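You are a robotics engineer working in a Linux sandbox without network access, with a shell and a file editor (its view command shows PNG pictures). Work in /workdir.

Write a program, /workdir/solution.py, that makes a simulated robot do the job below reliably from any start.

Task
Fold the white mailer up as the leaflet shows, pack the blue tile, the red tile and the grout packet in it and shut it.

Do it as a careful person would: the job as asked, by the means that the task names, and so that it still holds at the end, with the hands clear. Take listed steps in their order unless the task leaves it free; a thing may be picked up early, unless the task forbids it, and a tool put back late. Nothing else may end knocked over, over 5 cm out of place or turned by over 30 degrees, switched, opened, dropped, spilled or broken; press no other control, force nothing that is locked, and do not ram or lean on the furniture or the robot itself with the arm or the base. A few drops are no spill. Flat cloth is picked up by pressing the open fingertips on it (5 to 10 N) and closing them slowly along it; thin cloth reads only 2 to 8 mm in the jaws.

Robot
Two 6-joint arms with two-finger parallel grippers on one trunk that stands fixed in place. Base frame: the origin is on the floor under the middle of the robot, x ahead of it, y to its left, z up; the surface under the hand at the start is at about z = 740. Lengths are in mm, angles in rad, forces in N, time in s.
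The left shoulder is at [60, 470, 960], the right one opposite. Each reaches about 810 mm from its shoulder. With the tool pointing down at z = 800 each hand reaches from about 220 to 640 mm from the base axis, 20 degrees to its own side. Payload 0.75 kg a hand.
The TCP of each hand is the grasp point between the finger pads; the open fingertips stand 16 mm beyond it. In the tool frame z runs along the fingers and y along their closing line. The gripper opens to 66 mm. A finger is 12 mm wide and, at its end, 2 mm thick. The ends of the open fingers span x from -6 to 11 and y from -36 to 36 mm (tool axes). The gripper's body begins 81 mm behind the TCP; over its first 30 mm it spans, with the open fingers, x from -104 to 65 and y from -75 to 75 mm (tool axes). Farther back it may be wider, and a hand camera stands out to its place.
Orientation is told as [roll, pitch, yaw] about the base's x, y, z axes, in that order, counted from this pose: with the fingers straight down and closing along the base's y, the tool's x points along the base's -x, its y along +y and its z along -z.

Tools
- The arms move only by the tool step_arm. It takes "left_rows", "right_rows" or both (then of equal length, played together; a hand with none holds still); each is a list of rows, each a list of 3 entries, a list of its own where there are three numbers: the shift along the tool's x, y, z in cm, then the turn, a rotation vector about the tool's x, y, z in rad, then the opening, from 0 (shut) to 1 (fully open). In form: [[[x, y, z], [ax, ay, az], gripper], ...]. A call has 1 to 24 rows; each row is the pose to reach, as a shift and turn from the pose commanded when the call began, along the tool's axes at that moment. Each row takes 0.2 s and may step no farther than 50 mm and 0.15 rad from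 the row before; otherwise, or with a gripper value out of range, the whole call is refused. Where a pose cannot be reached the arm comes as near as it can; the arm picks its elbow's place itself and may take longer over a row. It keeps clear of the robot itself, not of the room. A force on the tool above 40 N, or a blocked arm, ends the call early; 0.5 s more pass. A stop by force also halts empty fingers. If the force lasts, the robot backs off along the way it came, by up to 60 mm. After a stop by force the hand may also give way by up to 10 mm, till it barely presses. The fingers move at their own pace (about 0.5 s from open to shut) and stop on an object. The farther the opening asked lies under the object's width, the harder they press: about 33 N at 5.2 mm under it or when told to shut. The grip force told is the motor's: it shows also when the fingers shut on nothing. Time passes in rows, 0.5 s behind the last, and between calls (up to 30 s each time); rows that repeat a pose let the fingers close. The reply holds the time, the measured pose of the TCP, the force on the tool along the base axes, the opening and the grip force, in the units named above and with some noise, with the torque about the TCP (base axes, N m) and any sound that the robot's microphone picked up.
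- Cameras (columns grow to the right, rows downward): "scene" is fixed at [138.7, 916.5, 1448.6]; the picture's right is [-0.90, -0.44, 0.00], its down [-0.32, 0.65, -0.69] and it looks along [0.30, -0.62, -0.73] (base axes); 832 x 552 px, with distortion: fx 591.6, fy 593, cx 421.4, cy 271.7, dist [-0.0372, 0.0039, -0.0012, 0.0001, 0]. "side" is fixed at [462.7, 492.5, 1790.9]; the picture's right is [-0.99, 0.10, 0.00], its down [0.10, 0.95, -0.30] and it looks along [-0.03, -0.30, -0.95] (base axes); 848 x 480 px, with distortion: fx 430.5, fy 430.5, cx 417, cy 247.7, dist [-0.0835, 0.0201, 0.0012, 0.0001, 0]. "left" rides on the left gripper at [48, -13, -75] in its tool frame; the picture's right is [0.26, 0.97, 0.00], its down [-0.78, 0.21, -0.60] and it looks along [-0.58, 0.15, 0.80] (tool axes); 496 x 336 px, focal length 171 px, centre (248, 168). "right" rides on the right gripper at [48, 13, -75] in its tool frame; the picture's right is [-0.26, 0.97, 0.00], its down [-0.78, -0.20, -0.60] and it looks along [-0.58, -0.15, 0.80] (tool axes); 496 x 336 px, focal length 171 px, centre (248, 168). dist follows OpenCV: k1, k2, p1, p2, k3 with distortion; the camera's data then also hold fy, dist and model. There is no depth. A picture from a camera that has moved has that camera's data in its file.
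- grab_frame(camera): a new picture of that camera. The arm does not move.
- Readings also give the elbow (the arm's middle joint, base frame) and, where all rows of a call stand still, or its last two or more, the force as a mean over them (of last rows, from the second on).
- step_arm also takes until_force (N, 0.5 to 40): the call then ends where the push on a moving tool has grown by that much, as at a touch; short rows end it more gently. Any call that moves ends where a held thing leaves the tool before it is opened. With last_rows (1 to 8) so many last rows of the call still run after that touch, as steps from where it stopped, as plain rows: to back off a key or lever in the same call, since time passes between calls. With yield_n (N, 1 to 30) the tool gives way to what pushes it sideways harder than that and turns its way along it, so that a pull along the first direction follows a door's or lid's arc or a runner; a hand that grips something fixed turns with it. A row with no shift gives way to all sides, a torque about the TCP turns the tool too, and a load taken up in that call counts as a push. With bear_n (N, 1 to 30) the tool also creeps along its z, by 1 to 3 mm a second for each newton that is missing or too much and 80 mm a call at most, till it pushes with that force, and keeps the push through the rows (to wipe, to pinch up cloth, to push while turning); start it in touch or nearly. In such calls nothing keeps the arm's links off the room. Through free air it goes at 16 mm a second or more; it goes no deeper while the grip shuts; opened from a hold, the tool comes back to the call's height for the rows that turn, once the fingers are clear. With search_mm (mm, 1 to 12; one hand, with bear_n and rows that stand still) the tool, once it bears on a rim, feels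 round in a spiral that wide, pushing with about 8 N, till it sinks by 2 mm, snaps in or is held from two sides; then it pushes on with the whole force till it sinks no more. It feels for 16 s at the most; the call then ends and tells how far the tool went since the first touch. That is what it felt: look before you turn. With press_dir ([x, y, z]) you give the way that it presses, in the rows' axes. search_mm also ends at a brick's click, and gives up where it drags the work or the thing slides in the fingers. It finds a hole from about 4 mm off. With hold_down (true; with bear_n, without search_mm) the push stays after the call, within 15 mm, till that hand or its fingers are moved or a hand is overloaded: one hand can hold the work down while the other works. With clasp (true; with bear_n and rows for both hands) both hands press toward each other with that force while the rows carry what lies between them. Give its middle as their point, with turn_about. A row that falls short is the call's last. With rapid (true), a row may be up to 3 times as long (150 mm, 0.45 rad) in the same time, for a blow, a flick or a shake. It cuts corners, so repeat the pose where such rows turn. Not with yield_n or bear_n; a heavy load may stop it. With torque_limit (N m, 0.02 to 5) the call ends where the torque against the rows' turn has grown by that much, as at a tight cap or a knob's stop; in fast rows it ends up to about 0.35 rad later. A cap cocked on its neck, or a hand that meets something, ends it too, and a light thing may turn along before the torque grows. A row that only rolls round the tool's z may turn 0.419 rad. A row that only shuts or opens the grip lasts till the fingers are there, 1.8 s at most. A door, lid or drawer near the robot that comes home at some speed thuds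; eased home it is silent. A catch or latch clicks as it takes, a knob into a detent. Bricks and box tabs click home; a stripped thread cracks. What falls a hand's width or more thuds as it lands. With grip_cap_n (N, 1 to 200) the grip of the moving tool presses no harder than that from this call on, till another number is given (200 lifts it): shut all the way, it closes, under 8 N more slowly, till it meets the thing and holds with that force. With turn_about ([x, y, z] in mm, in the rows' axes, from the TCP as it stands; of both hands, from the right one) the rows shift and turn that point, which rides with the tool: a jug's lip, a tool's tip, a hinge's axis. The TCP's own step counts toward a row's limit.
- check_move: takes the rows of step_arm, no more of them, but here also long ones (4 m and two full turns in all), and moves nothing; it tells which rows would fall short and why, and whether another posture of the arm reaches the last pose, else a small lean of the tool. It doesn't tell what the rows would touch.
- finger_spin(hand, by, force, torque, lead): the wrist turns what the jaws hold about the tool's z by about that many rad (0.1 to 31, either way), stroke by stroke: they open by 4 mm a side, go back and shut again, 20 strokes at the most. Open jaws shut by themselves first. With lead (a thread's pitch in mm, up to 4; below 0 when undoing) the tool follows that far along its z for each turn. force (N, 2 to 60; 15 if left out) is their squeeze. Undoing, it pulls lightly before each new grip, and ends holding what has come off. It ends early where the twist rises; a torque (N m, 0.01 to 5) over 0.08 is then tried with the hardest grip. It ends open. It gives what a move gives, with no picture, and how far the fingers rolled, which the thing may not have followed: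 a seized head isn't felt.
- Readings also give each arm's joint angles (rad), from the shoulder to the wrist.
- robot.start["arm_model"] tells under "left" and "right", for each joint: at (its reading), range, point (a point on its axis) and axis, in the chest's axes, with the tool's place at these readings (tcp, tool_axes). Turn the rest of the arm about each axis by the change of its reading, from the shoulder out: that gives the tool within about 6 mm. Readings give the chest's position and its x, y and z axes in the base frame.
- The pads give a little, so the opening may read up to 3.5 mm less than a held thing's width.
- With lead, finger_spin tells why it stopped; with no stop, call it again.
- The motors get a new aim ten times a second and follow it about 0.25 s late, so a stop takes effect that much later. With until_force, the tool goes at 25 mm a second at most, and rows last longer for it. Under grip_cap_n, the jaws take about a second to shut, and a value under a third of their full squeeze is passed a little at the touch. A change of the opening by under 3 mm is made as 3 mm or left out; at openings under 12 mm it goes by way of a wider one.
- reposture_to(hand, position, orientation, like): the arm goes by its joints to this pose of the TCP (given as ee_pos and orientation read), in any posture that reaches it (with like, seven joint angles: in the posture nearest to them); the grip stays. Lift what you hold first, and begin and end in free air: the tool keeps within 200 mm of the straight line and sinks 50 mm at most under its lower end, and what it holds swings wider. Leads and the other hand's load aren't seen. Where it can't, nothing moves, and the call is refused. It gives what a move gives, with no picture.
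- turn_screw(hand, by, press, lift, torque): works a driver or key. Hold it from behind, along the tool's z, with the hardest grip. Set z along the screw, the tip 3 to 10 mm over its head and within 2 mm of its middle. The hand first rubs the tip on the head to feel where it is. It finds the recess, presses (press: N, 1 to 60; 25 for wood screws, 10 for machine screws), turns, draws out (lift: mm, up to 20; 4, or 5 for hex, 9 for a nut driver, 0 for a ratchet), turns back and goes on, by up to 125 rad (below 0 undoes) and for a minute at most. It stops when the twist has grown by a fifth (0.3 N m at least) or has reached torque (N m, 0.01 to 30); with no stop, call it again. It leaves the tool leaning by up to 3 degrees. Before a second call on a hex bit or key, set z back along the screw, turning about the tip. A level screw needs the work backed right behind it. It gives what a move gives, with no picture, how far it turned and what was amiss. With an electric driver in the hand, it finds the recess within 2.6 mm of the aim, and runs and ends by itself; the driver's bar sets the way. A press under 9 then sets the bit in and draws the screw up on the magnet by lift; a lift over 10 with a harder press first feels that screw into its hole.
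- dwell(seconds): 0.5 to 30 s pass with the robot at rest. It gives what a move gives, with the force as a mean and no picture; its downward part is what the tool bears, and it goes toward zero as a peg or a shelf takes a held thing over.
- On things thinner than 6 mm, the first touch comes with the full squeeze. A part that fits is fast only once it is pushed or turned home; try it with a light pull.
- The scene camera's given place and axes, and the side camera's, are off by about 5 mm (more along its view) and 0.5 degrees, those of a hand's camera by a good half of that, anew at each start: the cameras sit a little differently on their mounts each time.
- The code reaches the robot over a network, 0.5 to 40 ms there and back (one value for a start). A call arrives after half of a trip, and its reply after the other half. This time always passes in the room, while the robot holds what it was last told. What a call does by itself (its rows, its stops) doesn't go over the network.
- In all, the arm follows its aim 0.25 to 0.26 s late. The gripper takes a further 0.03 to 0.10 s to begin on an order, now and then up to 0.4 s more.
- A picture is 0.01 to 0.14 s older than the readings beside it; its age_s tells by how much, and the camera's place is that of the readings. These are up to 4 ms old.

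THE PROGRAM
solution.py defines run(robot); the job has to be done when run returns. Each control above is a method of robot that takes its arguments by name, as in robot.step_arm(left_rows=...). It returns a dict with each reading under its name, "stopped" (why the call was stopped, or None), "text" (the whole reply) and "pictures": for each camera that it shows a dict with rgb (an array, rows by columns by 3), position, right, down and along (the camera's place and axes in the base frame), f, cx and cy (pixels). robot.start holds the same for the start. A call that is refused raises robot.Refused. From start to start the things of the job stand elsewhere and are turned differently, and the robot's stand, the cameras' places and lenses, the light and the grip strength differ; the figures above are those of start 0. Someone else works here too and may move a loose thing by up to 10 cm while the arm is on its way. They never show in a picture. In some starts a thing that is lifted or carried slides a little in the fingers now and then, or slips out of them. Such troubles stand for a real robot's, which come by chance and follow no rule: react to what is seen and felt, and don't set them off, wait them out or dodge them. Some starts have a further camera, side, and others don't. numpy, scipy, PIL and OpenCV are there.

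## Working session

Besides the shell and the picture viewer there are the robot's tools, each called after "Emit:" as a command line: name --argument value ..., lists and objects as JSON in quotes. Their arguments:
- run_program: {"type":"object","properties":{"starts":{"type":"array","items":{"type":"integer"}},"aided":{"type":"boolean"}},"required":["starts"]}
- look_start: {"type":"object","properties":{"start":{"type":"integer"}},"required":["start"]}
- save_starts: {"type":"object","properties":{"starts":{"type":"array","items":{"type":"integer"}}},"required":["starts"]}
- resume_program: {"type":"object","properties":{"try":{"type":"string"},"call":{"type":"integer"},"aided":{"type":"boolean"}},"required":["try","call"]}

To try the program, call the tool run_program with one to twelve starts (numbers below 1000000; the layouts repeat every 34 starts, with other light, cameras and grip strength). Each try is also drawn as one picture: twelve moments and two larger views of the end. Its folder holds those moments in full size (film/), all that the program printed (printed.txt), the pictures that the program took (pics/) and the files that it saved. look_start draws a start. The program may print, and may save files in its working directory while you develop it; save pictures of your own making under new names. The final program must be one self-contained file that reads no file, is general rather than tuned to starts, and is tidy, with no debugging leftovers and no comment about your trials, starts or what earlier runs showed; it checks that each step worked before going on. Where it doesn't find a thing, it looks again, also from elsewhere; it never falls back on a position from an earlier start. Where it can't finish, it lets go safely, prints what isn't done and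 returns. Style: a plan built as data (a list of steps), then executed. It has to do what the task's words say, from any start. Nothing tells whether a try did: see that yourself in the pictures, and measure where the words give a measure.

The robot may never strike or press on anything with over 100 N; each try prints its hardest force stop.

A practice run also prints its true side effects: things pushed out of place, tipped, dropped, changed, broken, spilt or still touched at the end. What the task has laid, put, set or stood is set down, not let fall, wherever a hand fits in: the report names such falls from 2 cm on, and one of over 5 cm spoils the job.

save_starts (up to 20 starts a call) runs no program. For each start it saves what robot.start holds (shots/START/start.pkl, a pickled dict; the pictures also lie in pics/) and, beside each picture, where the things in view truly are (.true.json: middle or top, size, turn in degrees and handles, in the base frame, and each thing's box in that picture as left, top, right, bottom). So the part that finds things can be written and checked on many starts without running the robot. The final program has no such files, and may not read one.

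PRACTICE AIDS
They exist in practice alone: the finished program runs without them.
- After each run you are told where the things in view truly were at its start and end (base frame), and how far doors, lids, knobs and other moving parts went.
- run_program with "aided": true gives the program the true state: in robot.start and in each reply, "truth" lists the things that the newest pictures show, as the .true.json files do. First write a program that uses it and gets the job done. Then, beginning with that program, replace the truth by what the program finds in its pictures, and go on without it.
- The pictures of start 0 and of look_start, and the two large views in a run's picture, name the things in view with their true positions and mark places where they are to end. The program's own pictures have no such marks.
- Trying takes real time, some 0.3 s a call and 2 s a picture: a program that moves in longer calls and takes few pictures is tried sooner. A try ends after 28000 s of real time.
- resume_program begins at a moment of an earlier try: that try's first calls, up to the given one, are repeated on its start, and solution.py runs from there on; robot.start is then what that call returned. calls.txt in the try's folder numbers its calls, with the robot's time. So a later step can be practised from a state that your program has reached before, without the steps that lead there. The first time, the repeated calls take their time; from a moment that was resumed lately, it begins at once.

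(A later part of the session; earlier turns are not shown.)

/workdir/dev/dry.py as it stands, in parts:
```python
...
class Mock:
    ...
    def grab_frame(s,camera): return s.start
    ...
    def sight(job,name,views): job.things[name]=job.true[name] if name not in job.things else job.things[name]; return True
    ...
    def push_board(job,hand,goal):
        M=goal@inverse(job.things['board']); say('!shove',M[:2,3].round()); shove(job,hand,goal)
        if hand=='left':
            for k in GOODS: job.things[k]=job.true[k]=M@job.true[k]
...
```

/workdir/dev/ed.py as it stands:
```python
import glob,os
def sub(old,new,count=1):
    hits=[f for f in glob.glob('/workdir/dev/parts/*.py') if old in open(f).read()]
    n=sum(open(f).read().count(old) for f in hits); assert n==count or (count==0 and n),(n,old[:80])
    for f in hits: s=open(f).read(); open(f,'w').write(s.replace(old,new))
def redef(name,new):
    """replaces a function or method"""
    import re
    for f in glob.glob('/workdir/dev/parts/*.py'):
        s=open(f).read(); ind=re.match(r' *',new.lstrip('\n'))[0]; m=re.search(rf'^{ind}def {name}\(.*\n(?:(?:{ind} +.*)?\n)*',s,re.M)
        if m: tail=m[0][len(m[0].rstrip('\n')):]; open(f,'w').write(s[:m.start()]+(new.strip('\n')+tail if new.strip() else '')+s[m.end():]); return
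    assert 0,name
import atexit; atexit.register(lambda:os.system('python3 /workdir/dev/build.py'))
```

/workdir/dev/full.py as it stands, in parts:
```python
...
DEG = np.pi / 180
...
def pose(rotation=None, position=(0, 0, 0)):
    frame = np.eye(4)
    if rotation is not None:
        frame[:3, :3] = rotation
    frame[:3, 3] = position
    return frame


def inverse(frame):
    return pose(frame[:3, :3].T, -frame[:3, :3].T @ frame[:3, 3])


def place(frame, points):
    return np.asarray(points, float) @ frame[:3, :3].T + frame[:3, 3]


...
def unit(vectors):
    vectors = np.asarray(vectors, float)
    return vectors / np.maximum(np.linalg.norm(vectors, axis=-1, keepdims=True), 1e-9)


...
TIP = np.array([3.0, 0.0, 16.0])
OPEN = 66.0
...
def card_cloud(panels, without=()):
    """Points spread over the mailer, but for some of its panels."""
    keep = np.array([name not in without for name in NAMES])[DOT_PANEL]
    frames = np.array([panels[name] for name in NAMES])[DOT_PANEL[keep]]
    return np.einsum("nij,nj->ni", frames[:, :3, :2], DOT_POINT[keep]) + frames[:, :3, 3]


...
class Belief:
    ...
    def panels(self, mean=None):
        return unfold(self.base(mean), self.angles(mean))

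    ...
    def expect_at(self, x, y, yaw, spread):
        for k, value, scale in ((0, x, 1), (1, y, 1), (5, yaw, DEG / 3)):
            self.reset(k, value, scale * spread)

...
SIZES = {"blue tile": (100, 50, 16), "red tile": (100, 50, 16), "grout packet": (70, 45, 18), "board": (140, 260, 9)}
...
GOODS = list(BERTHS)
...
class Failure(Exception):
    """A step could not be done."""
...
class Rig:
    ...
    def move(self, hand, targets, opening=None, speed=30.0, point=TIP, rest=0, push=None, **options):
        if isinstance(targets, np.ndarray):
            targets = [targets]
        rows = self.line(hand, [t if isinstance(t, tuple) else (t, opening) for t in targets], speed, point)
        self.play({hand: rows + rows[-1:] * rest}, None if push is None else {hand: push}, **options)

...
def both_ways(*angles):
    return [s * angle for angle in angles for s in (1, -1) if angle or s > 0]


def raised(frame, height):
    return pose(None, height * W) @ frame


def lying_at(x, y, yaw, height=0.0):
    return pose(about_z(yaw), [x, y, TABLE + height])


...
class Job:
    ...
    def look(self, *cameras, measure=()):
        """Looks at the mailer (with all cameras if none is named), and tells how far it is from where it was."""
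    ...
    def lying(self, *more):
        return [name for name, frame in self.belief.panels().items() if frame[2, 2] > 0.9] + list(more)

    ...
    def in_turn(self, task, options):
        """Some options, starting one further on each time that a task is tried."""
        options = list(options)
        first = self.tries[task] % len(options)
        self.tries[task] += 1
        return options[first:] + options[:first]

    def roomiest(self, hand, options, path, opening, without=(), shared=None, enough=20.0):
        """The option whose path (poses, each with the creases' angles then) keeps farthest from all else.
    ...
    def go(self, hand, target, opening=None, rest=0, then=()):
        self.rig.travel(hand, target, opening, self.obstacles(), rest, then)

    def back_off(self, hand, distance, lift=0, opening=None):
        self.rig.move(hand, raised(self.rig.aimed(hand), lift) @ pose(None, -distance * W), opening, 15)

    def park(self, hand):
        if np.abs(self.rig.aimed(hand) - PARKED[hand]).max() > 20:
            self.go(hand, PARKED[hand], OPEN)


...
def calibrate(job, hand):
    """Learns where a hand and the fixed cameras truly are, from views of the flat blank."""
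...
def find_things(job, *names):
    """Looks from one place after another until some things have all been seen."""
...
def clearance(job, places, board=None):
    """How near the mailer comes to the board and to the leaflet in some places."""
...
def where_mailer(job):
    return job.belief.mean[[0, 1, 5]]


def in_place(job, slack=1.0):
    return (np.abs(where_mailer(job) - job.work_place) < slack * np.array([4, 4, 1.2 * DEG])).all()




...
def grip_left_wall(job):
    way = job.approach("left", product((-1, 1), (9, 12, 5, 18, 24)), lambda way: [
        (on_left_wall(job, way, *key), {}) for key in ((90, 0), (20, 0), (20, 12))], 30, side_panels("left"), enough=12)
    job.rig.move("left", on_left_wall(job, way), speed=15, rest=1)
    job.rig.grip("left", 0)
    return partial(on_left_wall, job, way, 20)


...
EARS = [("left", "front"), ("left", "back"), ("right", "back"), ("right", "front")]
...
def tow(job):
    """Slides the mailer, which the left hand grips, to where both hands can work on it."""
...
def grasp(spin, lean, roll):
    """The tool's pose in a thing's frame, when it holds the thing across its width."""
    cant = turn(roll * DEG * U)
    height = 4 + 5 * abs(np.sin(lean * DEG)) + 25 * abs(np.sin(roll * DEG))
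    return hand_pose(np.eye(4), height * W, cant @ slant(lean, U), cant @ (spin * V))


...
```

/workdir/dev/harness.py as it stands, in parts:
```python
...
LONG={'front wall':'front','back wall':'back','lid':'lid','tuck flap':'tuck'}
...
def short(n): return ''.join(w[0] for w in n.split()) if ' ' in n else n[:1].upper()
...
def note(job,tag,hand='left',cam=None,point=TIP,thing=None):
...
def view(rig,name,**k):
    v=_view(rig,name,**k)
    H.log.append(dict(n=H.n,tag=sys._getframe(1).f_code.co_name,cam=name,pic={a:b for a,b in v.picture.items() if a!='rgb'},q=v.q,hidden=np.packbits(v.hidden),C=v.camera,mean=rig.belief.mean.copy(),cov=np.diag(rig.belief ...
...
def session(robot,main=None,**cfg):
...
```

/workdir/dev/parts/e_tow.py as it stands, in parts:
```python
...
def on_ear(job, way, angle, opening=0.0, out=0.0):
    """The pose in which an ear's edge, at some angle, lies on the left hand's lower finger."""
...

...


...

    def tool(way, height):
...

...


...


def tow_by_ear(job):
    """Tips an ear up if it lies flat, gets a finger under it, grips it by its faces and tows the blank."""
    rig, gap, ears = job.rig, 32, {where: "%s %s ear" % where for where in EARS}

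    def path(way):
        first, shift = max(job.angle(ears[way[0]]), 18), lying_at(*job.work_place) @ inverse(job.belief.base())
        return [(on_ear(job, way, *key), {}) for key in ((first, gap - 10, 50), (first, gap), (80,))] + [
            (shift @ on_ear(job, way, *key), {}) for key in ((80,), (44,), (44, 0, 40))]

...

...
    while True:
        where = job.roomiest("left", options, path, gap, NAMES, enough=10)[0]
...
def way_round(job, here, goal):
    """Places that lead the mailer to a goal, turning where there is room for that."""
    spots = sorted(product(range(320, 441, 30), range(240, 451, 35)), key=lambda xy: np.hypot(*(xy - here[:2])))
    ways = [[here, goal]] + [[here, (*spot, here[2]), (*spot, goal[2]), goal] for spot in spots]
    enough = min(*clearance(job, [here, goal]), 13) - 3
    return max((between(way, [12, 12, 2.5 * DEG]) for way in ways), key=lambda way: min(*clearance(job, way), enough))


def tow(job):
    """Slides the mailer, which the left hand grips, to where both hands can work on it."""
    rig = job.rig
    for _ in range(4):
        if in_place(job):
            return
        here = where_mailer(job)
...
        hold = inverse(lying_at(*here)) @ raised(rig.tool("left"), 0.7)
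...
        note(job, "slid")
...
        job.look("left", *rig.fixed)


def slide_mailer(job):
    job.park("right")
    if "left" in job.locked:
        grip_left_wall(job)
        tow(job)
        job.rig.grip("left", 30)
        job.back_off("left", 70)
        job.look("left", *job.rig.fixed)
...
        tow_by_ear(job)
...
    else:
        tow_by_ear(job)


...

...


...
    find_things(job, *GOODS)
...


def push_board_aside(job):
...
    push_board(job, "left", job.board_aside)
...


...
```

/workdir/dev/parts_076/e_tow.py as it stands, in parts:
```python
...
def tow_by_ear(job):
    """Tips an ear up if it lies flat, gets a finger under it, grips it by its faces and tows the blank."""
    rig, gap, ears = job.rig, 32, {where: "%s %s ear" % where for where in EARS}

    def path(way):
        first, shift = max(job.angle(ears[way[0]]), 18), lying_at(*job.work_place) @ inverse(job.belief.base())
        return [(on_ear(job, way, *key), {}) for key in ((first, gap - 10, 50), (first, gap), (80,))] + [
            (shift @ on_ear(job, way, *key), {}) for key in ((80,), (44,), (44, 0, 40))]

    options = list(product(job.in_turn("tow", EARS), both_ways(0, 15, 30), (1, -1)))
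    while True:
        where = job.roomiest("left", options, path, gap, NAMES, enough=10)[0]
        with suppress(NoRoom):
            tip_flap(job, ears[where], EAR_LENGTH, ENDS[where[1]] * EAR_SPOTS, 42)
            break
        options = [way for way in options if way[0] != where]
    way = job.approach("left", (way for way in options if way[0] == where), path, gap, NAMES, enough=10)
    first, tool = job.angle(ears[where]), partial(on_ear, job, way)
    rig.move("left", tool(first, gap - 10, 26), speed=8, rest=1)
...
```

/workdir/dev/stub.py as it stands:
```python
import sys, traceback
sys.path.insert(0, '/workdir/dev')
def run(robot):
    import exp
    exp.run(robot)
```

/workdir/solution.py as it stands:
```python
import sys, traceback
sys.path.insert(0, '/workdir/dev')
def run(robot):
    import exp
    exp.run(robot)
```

```bash
cd /workdir/dev; python3 - <<'E'
from ed import *
sub('''def tow_by_ear(job):
''','''def under_board(job):
    """Points of the blank on which the board lies."""
    card = card_cloud(job.belief.panels())
    inside = np.abs(place(inverse(job.things["board"]), card)) < np.multiply(SIZES["board"], [0.5, 0.5, 1]) - 5
    return card[inside.all(1), :2]


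def hold_board(job):
    """Holds the board down with the right hand, astride the thing that lies farthest from the blank."""
    if "right" not in job.calibrated:
        calibrate(job, "right")

    def tool(way, height):
        name, lean, spin = way
        return raised(job.things[name] @ grasp(spin, lean, 0), height - 4)

    names = sorted(GOODS, key=lambda name: -np.linalg.norm(job.things[name][:2, 3] - under_board(job).mean(0)))
    way = job.roomiest("right", product(names, both_ways(0, 15, 30, 45), (1, -1)),
                       lambda way: [(tool(way, 50), {}), (tool(way, 0), {})], OPEN, job.lying(*SIZES), enough=8)
    job.go("right", tool(way, 50), OPEN, 2, [tool(way, 0)])
    if not sight(job, way[0], [job.rig.view("right")]):
        raise Failure(f"the {way[0]} is no longer where it was")
    job.rig.move("right", [tool(way, 30), tool(way, 0)], speed=10)
    job.rig.move("right", tool(way, 0), push=-9 * W)
    note(job, "board held", "right", "right")


def way_out(job, grip):
    """The nearest place to which a straight pull at some point draws the blank from under the board."""
    heading = unit(np.r_[grip[:2] - under_board(job).mean(0), 0])
    places = where_mailer(job) + np.arange(20, 240, 10)[:, None] * heading
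    return next((where for where in places if clearance(job, [where])[0] > 10), places[-1])


def tow_by_ear(job):
''')
sub('''    options = list(product(job.in_turn("tow", EARS), both_ways(0, 15, 30), (1, -1)))
''','''    def detour(where):
        grip = place(on_ear(job, (where, 0, 1), 80), TIP)
        return np.linalg.norm(way_out(job, grip) - job.work_place) if len(under_board(job)) else 0

    options = list(product(job.in_turn("tow", sorted(EARS, key=detour)), both_ways(0, 15, 30), (1, -1)))
''')
redef('tow','''def tow(job):
    """Slides the mailer, which the left hand grips, to where both hands can work on it."""
    rig = job.rig
    for _ in range(4):
        if in_place(job):
            return
        here = where_mailer(job)
        goal = way_out(job, place(rig.tool("left"), TIP)) if len(under_board(job)) else job.work_place
        hold = inverse(lying_at(*here)) @ raised(rig.tool("left"), 0.7)
        note(job, f"route {here * [1, 1, 1 / DEG]} to {goal * np.array([1, 1, 1 / DEG])}")
        rig.move("left", [lying_at(*where) @ hold for where in way_round(job, here, goal)], rest=1)
        note(job, "slid")
        job.belief.expect_at(*goal, 10)
        job.look("left", *rig.fixed)
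''')
redef('slide_mailer','''def slide_mailer(job):
    job.park("right")
    if "left" in job.locked:
        grip_left_wall(job)
        tow(job)
        job.rig.grip("left", 30)
        job.back_off("left", 70)
        job.look("left", *job.rig.fixed)
    elif len(under_board(job)):
        hold_board(job)
        tow_by_ear(job)
        job.back_off("right", 50)
        find_board(job, goods_on_board(job))
    else:
        tow_by_ear(job)
''')
redef('push_board_aside','''def goods_on_board(job):
    return np.array([job.things[name][:2, 3] - job.things["board"][:2, 3] for name in GOODS])


def find_board(job, offsets):
    """Finds the board anew by the goods, which lie at known offsets from it."""
    find_things(job, *GOODS)
    job.things["board"] = pose(None, [*np.median(goods_on_board(job) - offsets, 0), 0]) @ job.things["board"]


def push_board_aside(job):
    offsets = goods_on_board(job)
    push_board(job, "left", job.board_aside)
    find_board(job, offsets)
''')
E
cat > exp.py <<'E'
from harness import *
def run(robot): session(robot,fails=3,stop='fold_ear' if os.getcwd().endswith(('31','65')) else '?')
E
cp stub.py ../solution.py; STOP=fold_ear timeout 500 python3 dry.py "(31,)"; grep -E "route|held" /tmp/dry.txt
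```

```text
31 t=178 (1s) 
29 board held R [ 94 407   2] miss [-4.5  2.8  9.8] g 66.0 F [0 0 0] 
45 route [ 334.  155. -123.] to [ 322.1  244.2 -123. ] 
46 route [ 322.1  244.2 -123. ] to [360. 260. -94.] 
```

```bash
cd /workdir/dev; sed -n 10,270p parts/e_sides.py
```

```text
def curled(side, outer, top):
    """The angles of one side's three creases, from its outer wall's and the two upper ones' together."""
    return {side + " outer": outer, side + " rim": top / 2, side + " inner": top / 2}


def side_angles(job, side):
    return job.angle(side + " outer"), job.angle(side + " rim") + job.angle(side + " inner")


def side_panels(side):
    return [name for name in NAMES if side in name and "wing" not in name] + ["floor"]


def on_side(job, side, way, outer, top, opening=0.0, tilt=None):
    """The pose and opening with the lower fingertip on the outer face of a side's inner wall."""
    (spin, u, v, yaw, *_), s = way, SIDES[side]
    tilt = 90 - outer - top if tilt is None else tilt
    lie = turn(-s * (90 - tilt) * DEG * V)
    beneath = CARD / 2 + FINGER_END * max(np.sin((outer + top + tilt - 180) * DEG), 0)
    tip = place(job.local(side + " inner", curled(side, outer, top)), [s * u, v, -beneath])
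    return job.at(tip, lie @ (compass(yaw) * [-s, 1, 1]), spin * lie[:, 2], pad(max(opening, CARD), -spin)), opening


def under_side(job, side, way, u, w, opening):
    """The pose with the lower fingertip at a place beside or under a side's edge."""
    tool, spot = on_side(job, side, way, 0, 90 - way.tilt)[0], place(job.belief.base(), [SIDES[side] * u, way[2], w])
    return pose(None, spot - place(tool, pad(opening, -way[0]))) @ tool


def reach_side(job, side, options, keys, opening, w):
    return job.approach(side, options, lambda way: [
        (under_side(job, side, way, *spot, opening), {}) for spot in ((255, w + 22), (240, w))] + [
        (on_side(job, side, way, *key)[0], curled(side, *key[:2])) for key in keys(way)],
        opening, side_panels(side), enough=8 if side == "left" else 20)


def grip_side(job, side, way, outer, opening):
    """With a finger under a side's edge, lifts it a little and grips its inner wall by the faces."""
    rig, top = job.rig, 90 - way.tilt - outer
    rig.move(side, [on_side(job, side, way, outer, top, opening)], speed=8)
    note(job, "under", side, side)
    rig.move(side, [on_side(job, side, way, outer, top, narrower) for narrower in steps(opening, 14, 10)]
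             + [(on_side(job, side, way, outer, top)[0], 14)])
    rig.grip(side, 0)
    note(job, "grip", side)
    job.expect(curled(side, outer, top))


def left_swing(way):
    """The outer wall's and the upper creases' angles as the left side is swung over and let back."""
    return [(12, 28), (28, 12), (way.most, 20), (sprung_back(way.most) - 4, 8)]


def crease_left_side(job):
    """Swings the left side over once, so that it rests steeply enough to shove the ears in."""
    rig = job.rig
    tip_flap(job, "left inner", INNER_EDGE - INNER_HINGE, (0, -10, 10), 30)
    way = reach_side(job, "left", LEFT_HOLDS, lambda way: np.linspace(*left_swing(way)[1:3], 6), 40, 3)
    keys = left_swing(way)
    rig.move("left", under_side(job, "left", way, 245, 3.3, 40), speed=8, rest=1)
    rig.settle("left")
    rig.move("left", [under_side(job, "left", way, *spot, 40) for spot in ((230, 3.3), (215, 10))], speed=5)
    grip_side(job, "left", way, keys[0][0], 40)
    rig.move("left", [on_side(job, "left", way, *key) for key in between(keys, 6)])
    rig.grip("left", 24)
    job.back_off("left", 45)
    job.expect(curled("left", *keys[-1]))
    job.look(measure=["left outer", "left inner"])


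def astride(job, side, way, outer, top, tilt, spare=0.0, clear=0.0):
    """The pose and opening with one fingertip on a side's inner wall and the other behind its outer wall."""
    (spin, v, lean), s = way, SIDES[side]
    edge = place(job.local(side + " inner", curled(side, outer, top)), [s * INNER_EDGE, v, -CARD / 2 - clear])
    lie = max(outer + top, 114 - tilt) * DEG
    tip = edge - 22 * np.array([s * np.cos(lie), 0, np.sin(lie)])
    thick = FINGER_END * (outer + top < 180 - tilt)
    across = HALF_LENGTH + np.interp(top, [150, 170], [3.5, CARD / 2]) - s * tip[0]
    opening = np.clip(spare + across / np.cos(tilt * DEG) - thick, 0, OPEN)
    pointing = turn(lean * DEG * U) @ slant(tilt, -s * U)
    return job.at(tip, pointing, spin * U, pad(opening + 2 * thick, -s * spin)), opening


def seat_side(job, side, way):
    """Squeezes a side's inner wall against the outer one and works it down; tells whether its tabs clicked."""
    rig, clicks = job.rig, job.rig.clicks

    def rocked(tilt):
        tool = astride(job, side, way, 90, 180, tilt)[0]
        return pose(None, place(rig.tool("left"), TIP) - place(tool, TIP)) @ tool

    rig.move("left", [astride(job, side, way, 90, *key)[0] for key in ((166, -6), (169, -2), (174, 3), (180, 6))],
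             0, rest=2)
    for attempt in range(3):
        if attempt:
            rig.grip("left", 13, grip_cap_n=200)
            rig.move("left", astride(job, side, way, 90, 180, 6)[0], rest=1)
            rig.grip("left", 0)
        note(job, "squeezed", cam="left")
        if rig.arms["left"].width < 3:
            raise Failure(f"the {side} side is not between the fingers")
        rig.move("left", upright := rocked(-5), 0, 4)
        note(job, "rocked", cam="left")
        if rig.clicks < clicks + 2:
            rig.move("left", raised(upright, -7), 0, 3, rest=2, push=-15 * W, grip_cap_n=8)
            note(job, "seated", cam="left")
            rig.move("left", rig.tool("left"), 0)
        if rig.clicks >= clicks + 2:
            return True
    return False


def lock_side(job, side, way, keys):
    """Rolls a side's inner wall down and seats its tabs in the floor."""
    job.rig.move("left", [astride(job, side, way, *key) for key in between(keys, 8)])
    note(job, "rolled", cam="left")
    clicked = seat_side(job, side, way)
    job.rig.grip("left", 30, grip_cap_n=200)
    job.back_off("left", 85)
    job.expect(curled(side, 90, 180) | {f"{side} {end} ear": 90 for end in ENDS}, 1)
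    job.expect(UPRIGHT, 3)
    job.look(measure=[side + " inner"] if clicked else 2 * [side + " outer", side + " inner"])
    if sum(side_angles(job, side)) < 255:
        raise Failure(f"the {side} side does not stay rolled in")
    job.expect(curled(side, 90, 180), 1)
    job.locked.add(side)


def roll_left_side(job):
    """The right fingers spread the walls a little, for the left hand to roll the left side in between them."""
    job.rig.grip("right", min(job.rig.arms["right"].opening + 4.5, OPEN), push={"right": -16 * W})
    outer, top = side_angles(job, "left")
    keys = [(outer, top, 50), (70, max(top, 24), 46), (88, max(top, 50), 45), (90, 90, 27), (90, 135, 6), (90, 163, -6)]
    way = job.approach("left", product((1, -1), (0, -15), (0, 12, 24)), lambda way: [
        (astride(job, "left", way, *keys[0], clear=20)[0], {})] + [
        (astride(job, "left", way, *key)[0], curled("left", *key[:2])) for key in keys], 0, side_panels("left"))
    job.rig.move("left", [astride(job, "left", way, *keys[0])], speed=10)
    lock_side(job, "left", way, keys)


def leave_ears(job):
    rig = job.rig
    for push in (8, 4, 0):
        rig.move("right", rig.aimed("right"), push=-push * W)
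    rig.move("right", raised(rig.aimed("right"), 8), speed=2)
    job.back_off("right", 10, 20)
    job.back_off("right", 60, 25)
    del job.ways["right"]
    job.expect(dict.fromkeys(RIGHT_EARS, 75))
    job.expect(UPRIGHT, 3)
    job.look(measure=RIGHT_EARS)


def on_left_wall(job, way, w=20.0, tipped=0.0):
    """The pose in which the left hand grips the rolled left side from above, with the box tipped up on that side."""
    spin, lean = way
    tip = turn(-tipped * DEG * V)
    return job.at(tip @ [2.5, 0, w] - HALF_LENGTH * U, tip @ slant(lean, V), spin * tip @ U)


def grip_left_wall(job):
    way = job.approach("left", product((-1, 1), (9, 12, 5, 18, 24)), lambda way: [
        (on_left_wall(job, way, *key), {}) for key in ((90, 0), (20, 0), (20, 12))], 30, side_panels("left"), enough=12)
    job.rig.move("left", on_left_wall(job, way), speed=15, rest=1)
    job.rig.grip("left", 0)
    return partial(on_left_wall, job, way, 20)


def right_swing(way):
    """Outer wall's angle, upper creases' angle, opening and hand's tilt, as a finger swings the right side over."""
    tilt = way.tilt
    return [(10, 20, OPEN, tilt), (50, 8, OPEN, tilt), (74, 12, OPEN, tilt), (88, 42, OPEN, tilt),
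            (90, 66, 40, tilt), (90, 148 - tilt, 0, tilt)]


def take_right_side(job):
    """Tips the box by its left wall, for the right hand to get a finger under the right side."""
    rig, tipping = job.rig, grip_left_wall(job)
    job.ways["right"] = way = reach_side(job, "right", RIGHT_HOLDS, right_swing, OPEN, 20)
    rig.move("left", tipping(12), speed=3)
    note(job, "tilted", "left", "right")
    rig.move("right", [under_side(job, "right", way, u, 20, OPEN) for u in (248, 224)], speed=10)
    rig.move("left", tipping(0), speed=3)
    grip_side(job, "right", way, 8, OPEN)
    rig.grip("left", 30)
    job.back_off("left", 70)
    job.look("left", "right", measure=["right inner"])
    if slope_of(job, "right inner") < 15:
        raise Failure("the right hand has not got the right side")


def raise_right_side(job):
    """Drags the right ears in with the left hand while the right one swings the outer wall up past them."""
    rig, hold = job.rig, job.ways["right"]
    way = job.approach("left", product((-55, -48), (10, 18, 3)), lambda way: [
        (on_ears(job, way, 0, *key)[0], {}) for key in ((30, 0), (0, 0), (0, 16))], 62, side_panels("right"))
    rig.move("left", [on_ears(job, way)], speed=8)
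    rig.move("left", [on_ears(job, way)], push=-10 * W)
    rig.move("left", [on_ears(job, way, inward=16)], speed=4, push=-10 * W)
    note(job, "ears", "left", "left")
    keys = [(8, 82 - hold.tilt, 0), (10, 20, OPEN), (50, 8, OPEN), (72, 8, OPEN), (42, 4, OPEN)]
    for pair in zip(keys, keys[1:]):
        rig.move("right", [on_side(job, "right", hold, *key, hold.tilt) for key in between(pair, 8)])
        note(job, str(pair[1]), "right")
    rig.move("left", [on_ears(job, way, 0, 35, 16)], speed=12)
    job.expect(curled("right", *keys[-1][:2]) | dict.fromkeys(RIGHT_EARS, 88))
    job.look("left", "right", measure=["right outer"])


def swing_right_side(job):
    """Pins the floor with the left hand while the right one swings the right side up and over."""
    rig, (outer, top) = job.rig, side_angles(job, "right")

    def tool(way, w):
        spin, v = way
        return job.at([-48, v, w], -W, spin * V)

    def keys(hold):
        return [(outer, top, OPEN, hold.tilt)] + [(max(a, outer), max(b, top), *rest)
                                                 for a, b, *rest in right_swing(hold)[1:]]

    if "right" not in job.ways:
        job.ways["right"] = job.approach("right", RIGHT_HOLDS, lambda way: [
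            (on_side(job, "right", way, *keys(way)[0])[0] @ pose(None, [0, -8, -55]), {})] + [
            (on_side(job, "right", way, *key)[0], {}) for key in keys(way)], OPEN, side_panels("right"))
    way = job.approach("left", product((-1, 1), (-12, -22)), lambda way: [
        (tool(way, w), curled("right", 90, bend)) for w, bend in ((90, 0), (2, 60), (2, 90))], 0, ["floor"])
    rig.move("left", tool(way, 2), speed=20)
    rig.move("left", tool(way, 2), push=-7 * W)
    note(job, "pinned")
    hold = job.ways["right"]
    rig.move("right", [on_side(job, "right", hold, *key) for key in between(keys(hold), 8)])
    note(job, "over", "right", "left")
    job.back_off("left", 85)
    job.expect(curled("right", *keys(hold)[-1][:2]) | dict.fromkeys(RIGHT_EARS, 90))
    job.look("left", "right", measure=["right outer", "right inner"])
    if min(side_angles(job, "right")) < 65:
        raise Failure("the right side did not swing over")


def roll_right_side(job):
    """The left hand takes the right side over from the right hand, and rolls it in."""
    rig, (outer, top) = job.rig, side_angles(job, "right")
    keys = [(outer, top + 10, -36, 20), (outer, top + 12, 14, 20), (90, 118, 14, 0), (90, 135, 6, 0), (90, 163, -6, 0)]
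    way = job.approach("left", product((-1, 1), (18, 10, 26, 32), (12, 6, 0)), lambda way: [
        (astride(job, "right", way, *keys[0], 12)[0] @ pose(None, -20 * W), {})] + [
        (astride(job, "right", way, *key)[0], {}) for key in keys], OPEN, side_panels("right"), 2)
    rig.move("left", [astride(job, "right", way, *keys[0])], speed=8)
    note(job, "taken", "left", "left")
    job.back_off("right", 0, 8)
    job.back_off("right", 190)
    del job.ways["right"]
    rig.move("left", [astride(job, "right", way, *key) for key in between(keys[:2], 7)])
    note(job, "astride", "left", "left")
    lock_side(job, "right", way, keys[1:])
    job.work_place = BOX_PLACE
```

```bash
cd /workdir/runs/077_start2073; grep -n reposture calls.txt | head -8; n=$(grep reposture calls.txt | sed -n 3p | cut -d' ' -f1); sed -n "$((n-26)),$((n+4))p" calls.txt | sed 's/ s step_arm/s/; s/ s grab_frame/g/' | tr '\n' ';'; ls pics | grep png | sed -n '118,150p' | tr '\n' ' '; echo; grep -A32 "MARK lay_lid_back" ../076_start1023/log.txt | cut -c1-150
```

```text
1:1 0.8 s reposture_to
2:2 1.6 s reposture_to
263:263 464.9 s reposture_to
264:264 465.6 s reposture_to
413:413 731.8 s reposture_to
414:414 732.5 s reposture_to
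237 420.0s;238 420.7s;239 421.9s;240 422.8s;241 423.9s;242 423.9g;243 423.9g;244 424.0g;245 424.0g;246 430.9s;247 433.4s;248 433.4g;249 439.0s;250 441.5s;251 442.6s;252 442.6g;253 442.7g;254 442.7g;255 444.0s;256 449.7s;257 454.9s;258 454.9g;259 455.8s;260 461.2s;261 463.2s;262 464.1s;263 464.9 s reposture_to;264 465.6 s reposture_to;265 466.9s;266 468.8s;267 469.7s;362_side.png 366_left.png 367_scene.png 368_side.png 374_left.png 375_right.png 376_scene.png 377_side.png 379_right.png 380_left.png 381_scene.png 382_side.png 387_left.png 388_right.png 389_scene.png 390_side.png 394_left.png 396_left.png 402_left.png 403_right.png 405_left.png 406_scene.png 407_side.png 409_right.png 414_left.png 415_right.png 416_scene.png 417_side.png 424_left.png 425_right.png 426_scene.png 427_side.png 430_left.png 
256 MARK lay_lid_back t=425 real 520
260 look l 114/147  rfe~93/98 | B=88 F=89 lfe=87 rfe=98
264 rolled L [-87   1  29] miss [ 0.1 -1.6 -0.7] g 19.5 F [-3 -6  5] | lo=90 lr=104 lfe=90 li=59
266 squeezed L [-93   2  29] miss [-0.4 -1.5 -4.5] g 6.4 F [-1 -2  9] | lr=81 li=99
  > 267 heard: click, click
268 rocked L [-93   2  29] miss [ 0.5 -0.3  0.1] g 5.9 F [-4 -6  4] | lr=88 li=93
274 look lrsi 819/955 li:90 rfe~93/98 | 
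274 MARK roll_left_side t=453 real 558
284 look lrsi 1086/1247 rfe:72 rbe:74  | rbe=73 rfe=74
284 MARK leave_ears t=460 real 566
286 look l 170/201   | 
291 look r 250/268   | 
293 tilted L [-97  -1  20] miss [-0.2  0.8 -0.2] g 5.4 F [ 0 -2  3] | x=348 y=262 tilt=11
297 under R [176 -31  52] miss [-1.  -1.8  0.4] g 64.3 F [ 7 -4  4] | ro=10 rr=6 ri=5 x=351 y=260 tilt=1
299 grip R [191 -35  23] miss [-0.7  1.6  0.3] g 0.9 F [0 0 3] | ro=6 rr=10 ri=11 y=258
303 look lr 386/459 ri:10  | 
303 MARK take_right_side t=487 real 597
306 look l 70/103   | 
310 ears L [101   5  61] miss [-0.2 -3.8  0.2] g 65.9 F [6 7 5] | rbe=118 ro=9 rfe=108
311 (10, 20, 66.0) R [176 -32  55] miss [-1.3 -1.3  0.8] g 66.0 F [ 0  1 -8] | ro=14 rr=5 ri=5 x=349
312 (50, 8, 66.0) R [142 -32 104] miss [-1.5 -0.7  3. ] g 66.0 F [ 5 -1 -1] | ro=48
313 (72, 8, 66.0) R [109 -32 124] miss [-0.8 -1.4  0.3] g 66.0 F [10 -3  4] | ro=71
314 (42, 4, 66.0) R [153 -35  96] miss [-0.1  1.8  0.4] g 66.0 F [-8  3 -7] | ro=42 rr=2 ri=2
317 look lr 442/488 ro:38  | rbe=87 ro=39 rfe=86 y=266
317 MARK raise_right_side t=506 real 622
321 look l 113/149   | 
323 pinned L [-48 -13   1] miss [-0.   1.3  0.7] g 0.0 F [ 0 -1 11] | 
325 over R [ 66 -32  82] miss [ 0.9 -1.  -4.7] g 0.0 F [-1 -1  3] | rbe=90 ro=90 rfe=90 rr=57 ri=12
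328 look lr 337/407 ro:90 ri:36  | 
328 MARK swing_right_side t=528 real 648
331 look l 108/146   | rr=64 ri=10
333 taken L [ 77  23 100] miss [ 1.3 -1.7 -0.1] g 65.7 F [-3 -6  4] | rr=70
337 astride L [82 28 71] miss [-0.8 -0.3 -0.9] g 65.8 F [-5 -5  2] | 
```

```bash
cd /workdir; grep -h " in R\| pressed R" runs/076_*/log.txt runs/073_*/log.txt | grep " in R" | sed -E 's/  +/ /g; s/\|.*//' ; cat > dev/exp.py <<'E'
from harness import *
def run(robot):
    s=robot.start
    print({k:v for k,v in s.items() if 'force' in k or 'width' in k or 'pos' in k})
    for c in ('left','right','scene'):
        r=robot.grab_frame(camera=c); print({short(LONG[t['name'][13:]]):t['now'] for t in r['truth'] if t['name'][13:] in LONG},[(t['centre'],t['yaw'],t['tilt']) for t in r['truth'] if t['name']=='white mailer'])
E
```

```text
241 in R [67 9 65] miss [-2.8 -1.2 1. ] g 59.3 F [15 -5 27] 
241 in R [68 10 66] miss [-3.3 -1.9 0.7] g 59.4 F [16 -6 28] 
247 in R [67 6 65] miss [-2.4 2.8 1.3] g 59.5 F [17 -7 29] 
263 in R [66 6 65] miss [-1.6 2.2 1.4] g 59.2 F [12 -2 28] 
242 in R [67 6 64] miss [-2.3 1.4 1.8] g 59.3 F [17 -7 27] 
241 in R [66 8 65] miss [-2. 0.7 1. ] g 59.2 F [14 -4 28] 
248 in R [66 3 66] miss [-1.2 5. 0.3] g 59.4 F [16 -4 29] 
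266 in R [68 8 66] miss [-3.2 -0.3 0.2] g 59.5 F [17 -5 28] 
250 in R [68 10 65] miss [-4.1 -1.9 1.1] g 59.6 F [18 -4 27] 
258 in R [67 8 66] miss [-2.4 0.4 0.4] g 59.4 F [16 -4 29] 
239 in R [65 8 65] miss [-0.7 0.5 1.6] g 59.5 F [10 -3 27] 
243 in R [67 5 65] miss [-1.9 3.2 1.3] g 59.3 F [16 -7 28] 
242 in R [67 6 65] miss [-2.3 2.3 0.9] g 59.4 F [16 -6 28] 
243 in R [67 7 65] miss [-2.7 1.6 0.9] g 59.4 F [17 -7 28] 
251 in R [67 7 65] miss [-2.1 1.4 1.4] g 59.5 F [16 -5 29] 
269 in R [67 7 65] miss [-1.9 1. 0.9] g 59.5 F [16 -6 28] 
```

Emit:
resume_program --try "077_start2073" --call 261 --aided true

```text
start 2073: the program ran to its end; ended at 464 s after 3 calls; force stops 0; side effects: sample box right back ear is still touched; sample box left side is still touched; sample box left inner is still touched; sample box right front ear is still touched; picture: runs/078_start2073/film.png
truly, at the start (base frame, mm): white mailer middle [386.0, 282.0, 741.0], turned -58.0 degrees; blue tile middle [364.0, -165.0, 757.0], turned -49.0 degrees; white mailer inside top [389.0, 284.0, 742.0], turned -58.0 degrees; red tile middle [429.0, -111.0, 757.0], turned -49.0 degrees; grout packet middle [495.0, -57.0, 758.0], turned -54.0 degrees; white mailer back wall middle [466.0, 332.0, 741.0], turned to -0.0 degrees (shut 90.0, open 0.0); white mailer left back ear middle [402.0, 434.0, 741.0], turned to 0.0 degrees (shut 90.0, open 0.0); white mailer right back ear middle [528.0, 229.0, 741.0], turned to 0.0 degrees (shut 90.0, open 0.0); white mailer front wall middle [305.0, 232.0, 741.0], turned to 0.0 degrees (shut 90.0, open 0.0); white mailer left outer wall middle [317.0, 393.0, 741.0], turned to -0.0 degrees (shut 90.0, open 0.0); white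 mailer right outer wall middle [454.0, 172.0, 741.0], turned to 0.0 degrees (shut 90.0, open 0.0); sample board middle [429.0, -111.0, 744.0], turned -51.0 degrees; white mailer lid middle [546.0, 381.0, 741.0], turned to 0.0 degrees (shut 90.0, open 0.0); white mailer left wall top middle [298.0, 424.0, 741.0], turned to 0.0 degrees (shut 90.0, open 0.0); white mailer right wall top middle [473.0, 141.0, 741.0], turned to 0.0 degrees (shut 90.0, open 0.0); white mailer left front ear middle [243.0, 336.0, 741.0], turned to -0.0 degrees (shut 90.0, open 0.0)
truly, at the end (base frame, mm): white mailer middle [363.0, 263.0, 741.0], turned -93.0 degrees; blue tile middle [364.0, -165.0, 757.0], turned -49.0 degrees; white mailer inside top [367.0, 263.0, 742.0], turned -93.0 degrees; red tile middle [429.0, -111.0, 757.0], turned -49.0 degrees; grout packet middle [495.0, -57.0, 758.0], turned -54.0 degrees; white mailer left inner wall middle [367.0, 345.0, 777.0], turned to 71.3 degrees (shut 90.0, open 0.0); white mailer left outer wall middle [368.0, 360.0, 775.0], turned to 89.3 degrees (shut 90.0, open 0.0); white mailer left wall top middle [368.0, 357.0, 809.0], turned to 92.3 degrees (shut 90.0, open 0.0); white mailer left front ear middle [334.0, 359.0, 774.0], turned to 89.5 degrees (shut 90.0, open 0.0); white mailer right back ear middle [393.0, 174.0, 774.0], turned to 102.8 degrees (shut 90.0, open 0.0); white mailer right front ear middle [323.0, 177.0, 774.0], turned to 100.8 degrees (shut 90.0, open 0.0); white mailer right outer wall middle [355.0, 134.0, 741.0], turned to 0.3 degrees (shut 90.0, open 0.0); white mailer back wall middle [424.0, 260.0, 775.0], turned to 88.4 degrees (shut 90.0, open 0.0); white mailer front wall middle [301.0, 267.0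, 775.0], turned to 89.3 degrees (shut 90.0, open 0.0); white mailer right lid wing middle [462.0, 144.0, 853.0], turned to 0.6 degrees (shut 90.0, open 0.0); white mailer right wall top middle [353.0, 97.0, 741.0], turned to 0.8 degrees (shut 90.0, open 0.0)
truly, parts that move: white mailer back wall turns from 90 (shut) to 0 (open) degrees: -0 at the start, -0 to 91 on the way, 88.4 at the end; white mailer left back ear turns from 90 (shut) to 0 (open) degrees: 0 at the start, 0 to 144.7 on the way, 89.5 at the end; white mailer right back ear turns from 90 (shut) to 0 (open) degrees: 0 at the start, 0 to 143.5 on the way, 102.8 at the end; white mailer front wall turns from 90 (shut) to 0 (open) degrees: 0 at the start, 0 to 91.7 on the way, 89.3 at the end; white mailer left outer wall turns from 90 (shut) to 0 (open) degrees: -0 at the start, -0 to 103.6 on the way, 89.3 at the end; white mailer right outer wall turns from 90 (shut) to 0 (open) degrees: 0 at the start, -3.6 to 4 on the way, 0.3 at the end; white mailer lid turns from 90 (shut) to 0 (open) degrees: 0 at the start, -77.9 to 0.1 on the way, -43.3 at the end; white mailer left wall top turns from 90 (shut) to 0 (open) degrees: 0 at the start, -1.4 to 100.7 on the way, 92.3 at the end
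{'left_ee_pos': [370.4, 349.5, 786.3], 'left_wrist_force': [-2.9, 1.3, 2.8], 'left_gripper_width': 20.1, 'left_grasp_force': 0.7, 'right_ee_pos': [367.9, 183.8, 812.1], 'right_wrist_force': [-1.4, -2.8, 22.4], 'right_gripper_width': 63.9, 'right_grasp_force': 0.0, 'chest position': [-0.4, -0.3, 959.9]}
{'li': 71.3, 'lo': 89.3, 'lr': 92.3, 'lbe': 89.5, 'lfe': 89.5, 'rbe': 102.8, 'rfe': 100.8, 'ro': 0.3, 'B': 88.4, 'F': 89.3, 'rw': 0.6} [([363.0, 263.0, 741.0], -93.0, 0)]
{'li': 71.3, 'lo': 89.3, 'lr': 92.3, 'lbe': 89.5, 'lfe': 89.5, 'rbe': 102.8, 'rfe': 100.8, 'ro': 0.3, 'B': 88.4, 'F': 89.3, 'rw': 0.6} [([363.0, 263.0, 741.0], -93.0, 0)]
{'li': 71.3, 'lo': 89.3, 'lr': 92.3, 'lfe': 89.5, 'rbe': 102.8, 'rfe': 100.8, 'ro': 0.3, 'B': 88.4, 'F': 89.3, 'rw': 0.6, 'rr': 0.8} [([363.0, 263.0, 741.0], -93.0, 0)]
```

Emit:
resume_program --try "077_start2073" --call 262 --aided true

```text
start 2073: the program ran to its end; ended at 464 s after 3 calls; force stops 1, the hardest at 40 N; side effects: sample box left side is still touched; sample box left inner is still touched; picture: runs/079_start2073/film.png
truly, at the start (base frame, mm): white mailer middle [386.0, 282.0, 741.0], turned -58.0 degrees; blue tile middle [364.0, -165.0, 757.0], turned -49.0 degrees; white mailer inside top [389.0, 284.0, 742.0], turned -58.0 degrees; red tile middle [429.0, -111.0, 757.0], turned -49.0 degrees; grout packet middle [495.0, -57.0, 758.0], turned -54.0 degrees; white mailer back wall middle [466.0, 332.0, 741.0], turned to -0.0 degrees (shut 90.0, open 0.0); white mailer left back ear middle [402.0, 434.0, 741.0], turned to 0.0 degrees (shut 90.0, open 0.0); white mailer right back ear middle [528.0, 229.0, 741.0], turned to 0.0 degrees (shut 90.0, open 0.0); white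 mailer front wall middle [305.0, 232.0, 741.0], turned to 0.0 degrees (shut 90.0, open 0.0); white mailer left outer wall middle [317.0, 393.0, 741.0], turned to -0.0 degrees (shut 90.0, open 0.0); white mailer right outer wall middle [454.0, 172.0, 741.0], turned to 0.0 degrees (shut 90.0, open 0.0); sample board middle [429.0, -111.0, 744.0], turned -51.0 degrees; white mailer lid middle [546.0, 381.0, 741.0], turned to 0.0 degrees (shut 90.0, open 0.0); white mailer left wall top middle [298.0, 424.0, 741.0], turned to 0.0 degrees (shut 90.0, open 0.0); white mailer right wall top middle [473.0, 141.0, 741.0], turned to 0.0 degrees (shut 90.0, open 0.0); white mailer left front ear middle [243.0, 336.0, 741.0], turned to -0.0 degrees (shut 90.0, open 0.0)
truly, at the end (base frame, mm): white mailer middle [363.0, 262.0, 741.0], turned -94.0 degrees; blue tile middle [364.0, -165.0, 757.0], turned -49.0 degrees; white mailer inside top [367.0, 261.0, 742.0], turned -94.0 degrees; red tile middle [429.0, -111.0, 757.0], turned -49.0 degrees; grout packet middle [495.0, -57.0, 758.0], turned -54.0 degrees; white mailer left inner wall middle [369.0, 352.0, 777.0], turned to 108.4 degrees (shut 90.0, open 0.0); white mailer left outer wall middle [369.0, 357.0, 775.0], turned to 90.3 degrees (shut 90.0, open 0.0); white mailer left wall top middle [369.0, 354.0, 810.0], turned to 71.8 degrees (shut 90.0, open 0.0); white mailer left back ear middle [404.0, 353.0, 775.0], turned to 90.0 degrees (shut 90.0, open 0.0); white mailer left front ear middle [334.0, 357.0, 775.0], turned to 90.0 degrees (shut 90.0, open 0.0); white mailer right back ear middle [393.0, 159.0, 775.0], turned to 74.6 degrees (shut 90.0, open 0.0); white mailer right front ear middle [322.0, 177.0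, 775.0], turned to 102.6 degrees (shut 90.0, open 0.0); white mailer right outer wall middle [355.0, 132.0, 741.0], turned to 0.4 degrees (shut 90.0, open 0.0); white mailer back wall middle [426.0, 258.0, 775.0], turned to 87.4 degrees (shut 90.0, open 0.0); white mailer front wall middle [301.0, 265.0, 775.0], turned to 87.6 degrees (shut 90.0, open 0.0); white mailer right lid wing middle [463.0, 142.0, 853.0], turned to 0.6 degrees (shut 90.0, open 0.0)
truly, parts that move: white mailer back wall turns from 90 (shut) to 0 (open) degrees: -0 at the start, -0 to 88.4 on the way, 87.4 at the end; white mailer left back ear turns from 90 (shut) to 0 (open) degrees: 0 at the start, 0 to 90 on the way, 90 at the end; white mailer right back ear turns from 90 (shut) to 0 (open) degrees: 0 at the start, 0 to 102.8 on the way, 74.6 at the end; white mailer front wall turns from 90 (shut) to 0 (open) degrees: 0 at the start, 0 to 89.3 on the way, 87.6 at the end; white mailer left outer wall turns from 90 (shut) to 0 (open) degrees: -0 at the start, -0 to 90.3 on the way, 90.3 at the end; white mailer right outer wall turns from 90 (shut) to 0 (open) degrees: 0 at the start, 0 to 0.4 on the way, 0.4 at the end; white mailer lid turns from 90 (shut) to 0 (open) degrees: 0 at the start, 0 to 0 on the way, 0 at the end; white mailer left wall top turns from 90 (shut) to 0 (open) degrees: 0 at the start, 0 to 92.1 on the way, 71.8 at the end
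{'left_ee_pos': [371.9, 352.9, 786.5], 'left_wrist_force': [-2.1, 1.5, 2.9], 'left_gripper_width': 6.0, 'left_grasp_force': 33.4, 'right_ee_pos': [368.6, 183.7, 811.9], 'right_wrist_force': [0.9, -1.7, -1.1], 'right_gripper_width': 64.5, 'right_grasp_force': 0.0, 'chest position': [-0.2, -0.2, 959.9]}
{'li': 108.4, 'lo': 90.3, 'lr': 71.8, 'lbe': 90.0, 'lfe': 90.0, 'rbe': 75.3, 'rfe': 102.6, 'ro': 0.4, 'B': 87.4, 'F': 87.6, 'rw': 0.6} [([363.0, 262.0, 741.0], -94.0, 0)]
{'li': 108.4, 'lo': 90.3, 'lr': 71.8, 'lbe': 90.0, 'lfe': 90.0, 'rbe': 74.9, 'rfe': 102.6, 'ro': 0.4, 'B': 87.4, 'F': 87.6, 'rw': 0.6} [([363.0, 262.0, 741.0], -94.0, 0)]
{'li': 108.4, 'lo': 90.3, 'lr': 71.8, 'lbe': 90.0, 'lfe': 90.0, 'rbe': 74.7, 'rfe': 102.6, 'ro': 0.4, 'B': 87.4, 'F': 87.6, 'rw': 0.6} [([363.0, 262.0, 741.0], -94.0, 0)]
```

```bash
cd /workdir/dev; a=$(grep -n "^class Belief" parts/a_core.py | cut -d: -f1); b=$(grep -n "^def overhead\|^# ---.*things" parts/a_core.py | head -1 | cut -d: -f1); sed -n "${a},${b}p" parts/a_core.py | head -215
```

```text
class Belief:
    """A Gaussian estimate of the mailer's place and creases, and of the arms' and cameras' errors."""

    PARTS = {"left": slice(22, 46), "right": slice(46, 70), "scene": slice(70, 76), "side": slice(76, 82)}
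    DRIFT = np.r_[2.5, 2.5, 0.4, np.multiply([0.2, 0.2, 0.8] + [0.1 if "rim" in name else 1 for name in CREASES], DEG)]

    def __init__(self, arms):
        self.arms = arms
        self.mean = np.zeros(82)
        self.mean[2] = TABLE
        fixed_camera = np.r_[[6] * 3, [0.6 * DEG] * 3]
        self.cov = np.diag(np.r_[[0.02] * 3, [1e-4] * 19, ARM_SPREAD, ARM_SPREAD, fixed_camera, fixed_camera] ** 2)
        self.seen = self.matched = np.zeros(len(NAMES))

    def base(self, mean=None):
        x = self.mean if mean is None else mean
        return pose(turn([x[3], x[4], 0]) @ about_z(x[5]), x[:3])

    def angles(self, mean=None):
        return dict(zip(CREASES, (self.mean if mean is None else mean)[6:22] / DEG))

    def panels(self, mean=None):
        return unfold(self.base(mean), self.angles(mean))

    def errors(self, hand):
        return self.mean[self.PARTS[hand]]

    def reset(self, index, value, spread):
        if value is not None:
            self.mean[index] = value
        self.cov[index, :] = self.cov[:, index] = 0
        self.cov[index, index] = spread ** 2

    def expect(self, crease, angle=None, spread=5.0):
        self.reset(6 + CREASES.index(crease), None if angle is None else angle * DEG, spread * DEG)

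    def expect_at(self, x, y, yaw, spread):
        for k, value, scale in ((0, x, 1), (1, y, 1), (5, yaw, DEG / 3)):
            self.reset(k, value, scale * spread)

    def camera(self, view, mean=None, wobble=np.zeros(6)):
        """A view's true camera pose, and the point that its errors turn about."""
        errors = (self.mean if mean is None else mean)[self.PARTS[view.name]]
        if view.q is None:
            centre = view.picture["position"]
            return nudge(errors + wobble, centre) @ camera_pose(view.picture), centre
        arm = self.arms[view.name]
        tool = arm.true_pose(view.q, errors)
        return nudge(wobble, place(tool, TIP)) @ tool @ arm.mount, place(tool, TIP)

    def fit(self, views, reaches=REACHES, learn=False, guess=None):
        """Updates the estimate from the mailer's edges in some views; with learn, the errors too."""
        free = np.r_[np.arange(82 if learn else 22), 82 + np.arange(6 * len(views))]
        prior = np.r_[self.mean, np.zeros(6 * len(views))]
        cov = np.diag(np.r_[np.zeros(82), np.tile([0.4] * 3 + [0.15 * DEG] * 3, len(views))] ** 2)
        cov[:82, :82] = self.cov
        information = np.linalg.inv(cov[np.ix_(free, free)])
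        x = prior.copy()
        if guess is not None:
            x[:len(guess)] = guess
        for reach in reaches:
            panels = self.panels(x)
            pivots = np.array([place(panels[name], [*PANELS[name][1], 0]) for name in CREASES])
            axes = np.array([panels[name][:3, :2] @ PANELS[name][2] for name in CREASES])
            found = []
            for k, view in enumerate(views):
                own = slice(82 + 6 * k, 88 + 6 * k)
                camera, centre = self.camera(view, x, x[own])
                index, points, pixels, normals, kinds, density = visible_marks(view, camera, panels)
                if not len(index):
                    continue
                offsets, weights = edge_candidates(view.grey, pixels, normals, kinds, reach)
                slope = np.stack([dot(project(view.picture, camera, points + 0.1 * e) - pixels, normals) * 10
                                  for e in np.eye(3)], 1)
                jacobian = np.zeros((len(index), len(x)))
                jacobian[:, :6] = np.c_[slope, np.cross(points - x[:3], slope)]
                jacobian[:, 6:22] = (np.cross(points, slope) @ axes.T - slope @ np.cross(axes, pivots).T) \
                    * CARRIED_BY[MARK_PANEL[index]]
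                jacobian[:, own] = -np.c_[slope, np.cross(points - centre, slope)]
                jacobian[:, self.PARTS[view.name]] = jacobian[:, own] @ (
                    np.eye(6) if view.q is None else self.arms[view.name].error_jacobian(view.q))
                found.append((jacobian[:, free], offsets, weights * density[:, None], MARK_PANEL[index]))
            if not found:
                self.seen = self.matched = np.zeros(len(NAMES))
                return 0.0
            jacobian, offsets, weights, owners = map(np.concatenate, zip(*found))
            step, normal, good = robust_step(jacobian, offsets, weights, information,
                                             information @ (prior - x)[free], reach)
            x[free] += step
        count = 82 if learn else 22
        self.mean = x[:82]
        self.cov[:count, :] = self.cov[:, :count] = 0
        self.cov[:count, :count] = np.linalg.inv(normal)[:count, :count]
        self.seen = np.bincount(owners, minlength=len(NAMES))
        self.matched = np.bincount(owners[good], minlength=len(NAMES))
        return good.mean()

    def support(self, views, mean, reach):
        """How well the views' edges bear out an estimate."""
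        panels, total = self.panels(mean), 0.0
        for view in views:
            index, _, pixels, normals, kinds, density = visible_marks(view, self.camera(view, mean)[0], panels)
            if len(index):
                offsets, weights = edge_candidates(view.grey, pixels, normals, kinds, 1.5 * reach)
                hits = (weights * np.exp(-0.5 * (offsets / reach) ** 2)).max(1)
                total += (hits - np.where(kinds == FALLING, 0.4, 0.15)) @ density
        return total

    def search(self, views, indices, shifts, reach, reluctance=0.0):
        """The estimate with some entries shifted in that one of many ways that the views bear out best."""
        trials = np.tile(self.mean, (len(shifts), 1))
        trials[:, indices] += shifts
        return max(trials, key=lambda mean: self.support(views, mean, reach)
                   - reluctance * min(np.abs(mean - self.mean).max() / 0.3, 1))

    def observe(self, views, creases):
        """Brings the estimate up to date, trying some creases at all angles; tells whether it fits the views."""
        self.cov[np.diag_indices(22)] += self.DRIFT ** 2
        self.fit(views, WIDE_REACHES if self.cov[0, 0] > 50 else REACHES)
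        for crease in creases:
            k = [6 + CREASES.index(name) for name in sorted({crease, crease.replace("inner", "rim")})]
            angles = np.arange(-60 if crease == "lid" else 0, 150 if "ear" in crease else 112, 3 / len(k)) * DEG
            found = self.search(views, k, np.r_[np.zeros((1, len(k))), angles[:, None] - self.mean[k]], 2, 4)
            for index in k:
                self.reset(index, found[index], 3 * DEG / len(k))
        if creases:
            self.fit(views, (5, 3.5, 2.5))
        return self.matched.sum() > 0.55 * max(self.seen.sum(), 20)

    def relocate(self, views, radius):
        """Looks for the mailer all round the place where it was."""
        for size, count, reach in ((20, radius // 20, 6), (7, 2, 3)):
            cells = np.mgrid[(slice(-count, count + 1),) * 3].reshape(3, -1).T
            shifts = cells[np.linalg.norm(cells, axis=1) < count + 0.5] * size * [1, 1, DEG / 3.5]
            self.expect_at(*self.search(views, [0, 1, 5], shifts, reach)[[0, 1, 5]], 40)


# ------------------------------------------------------ things on the table
```

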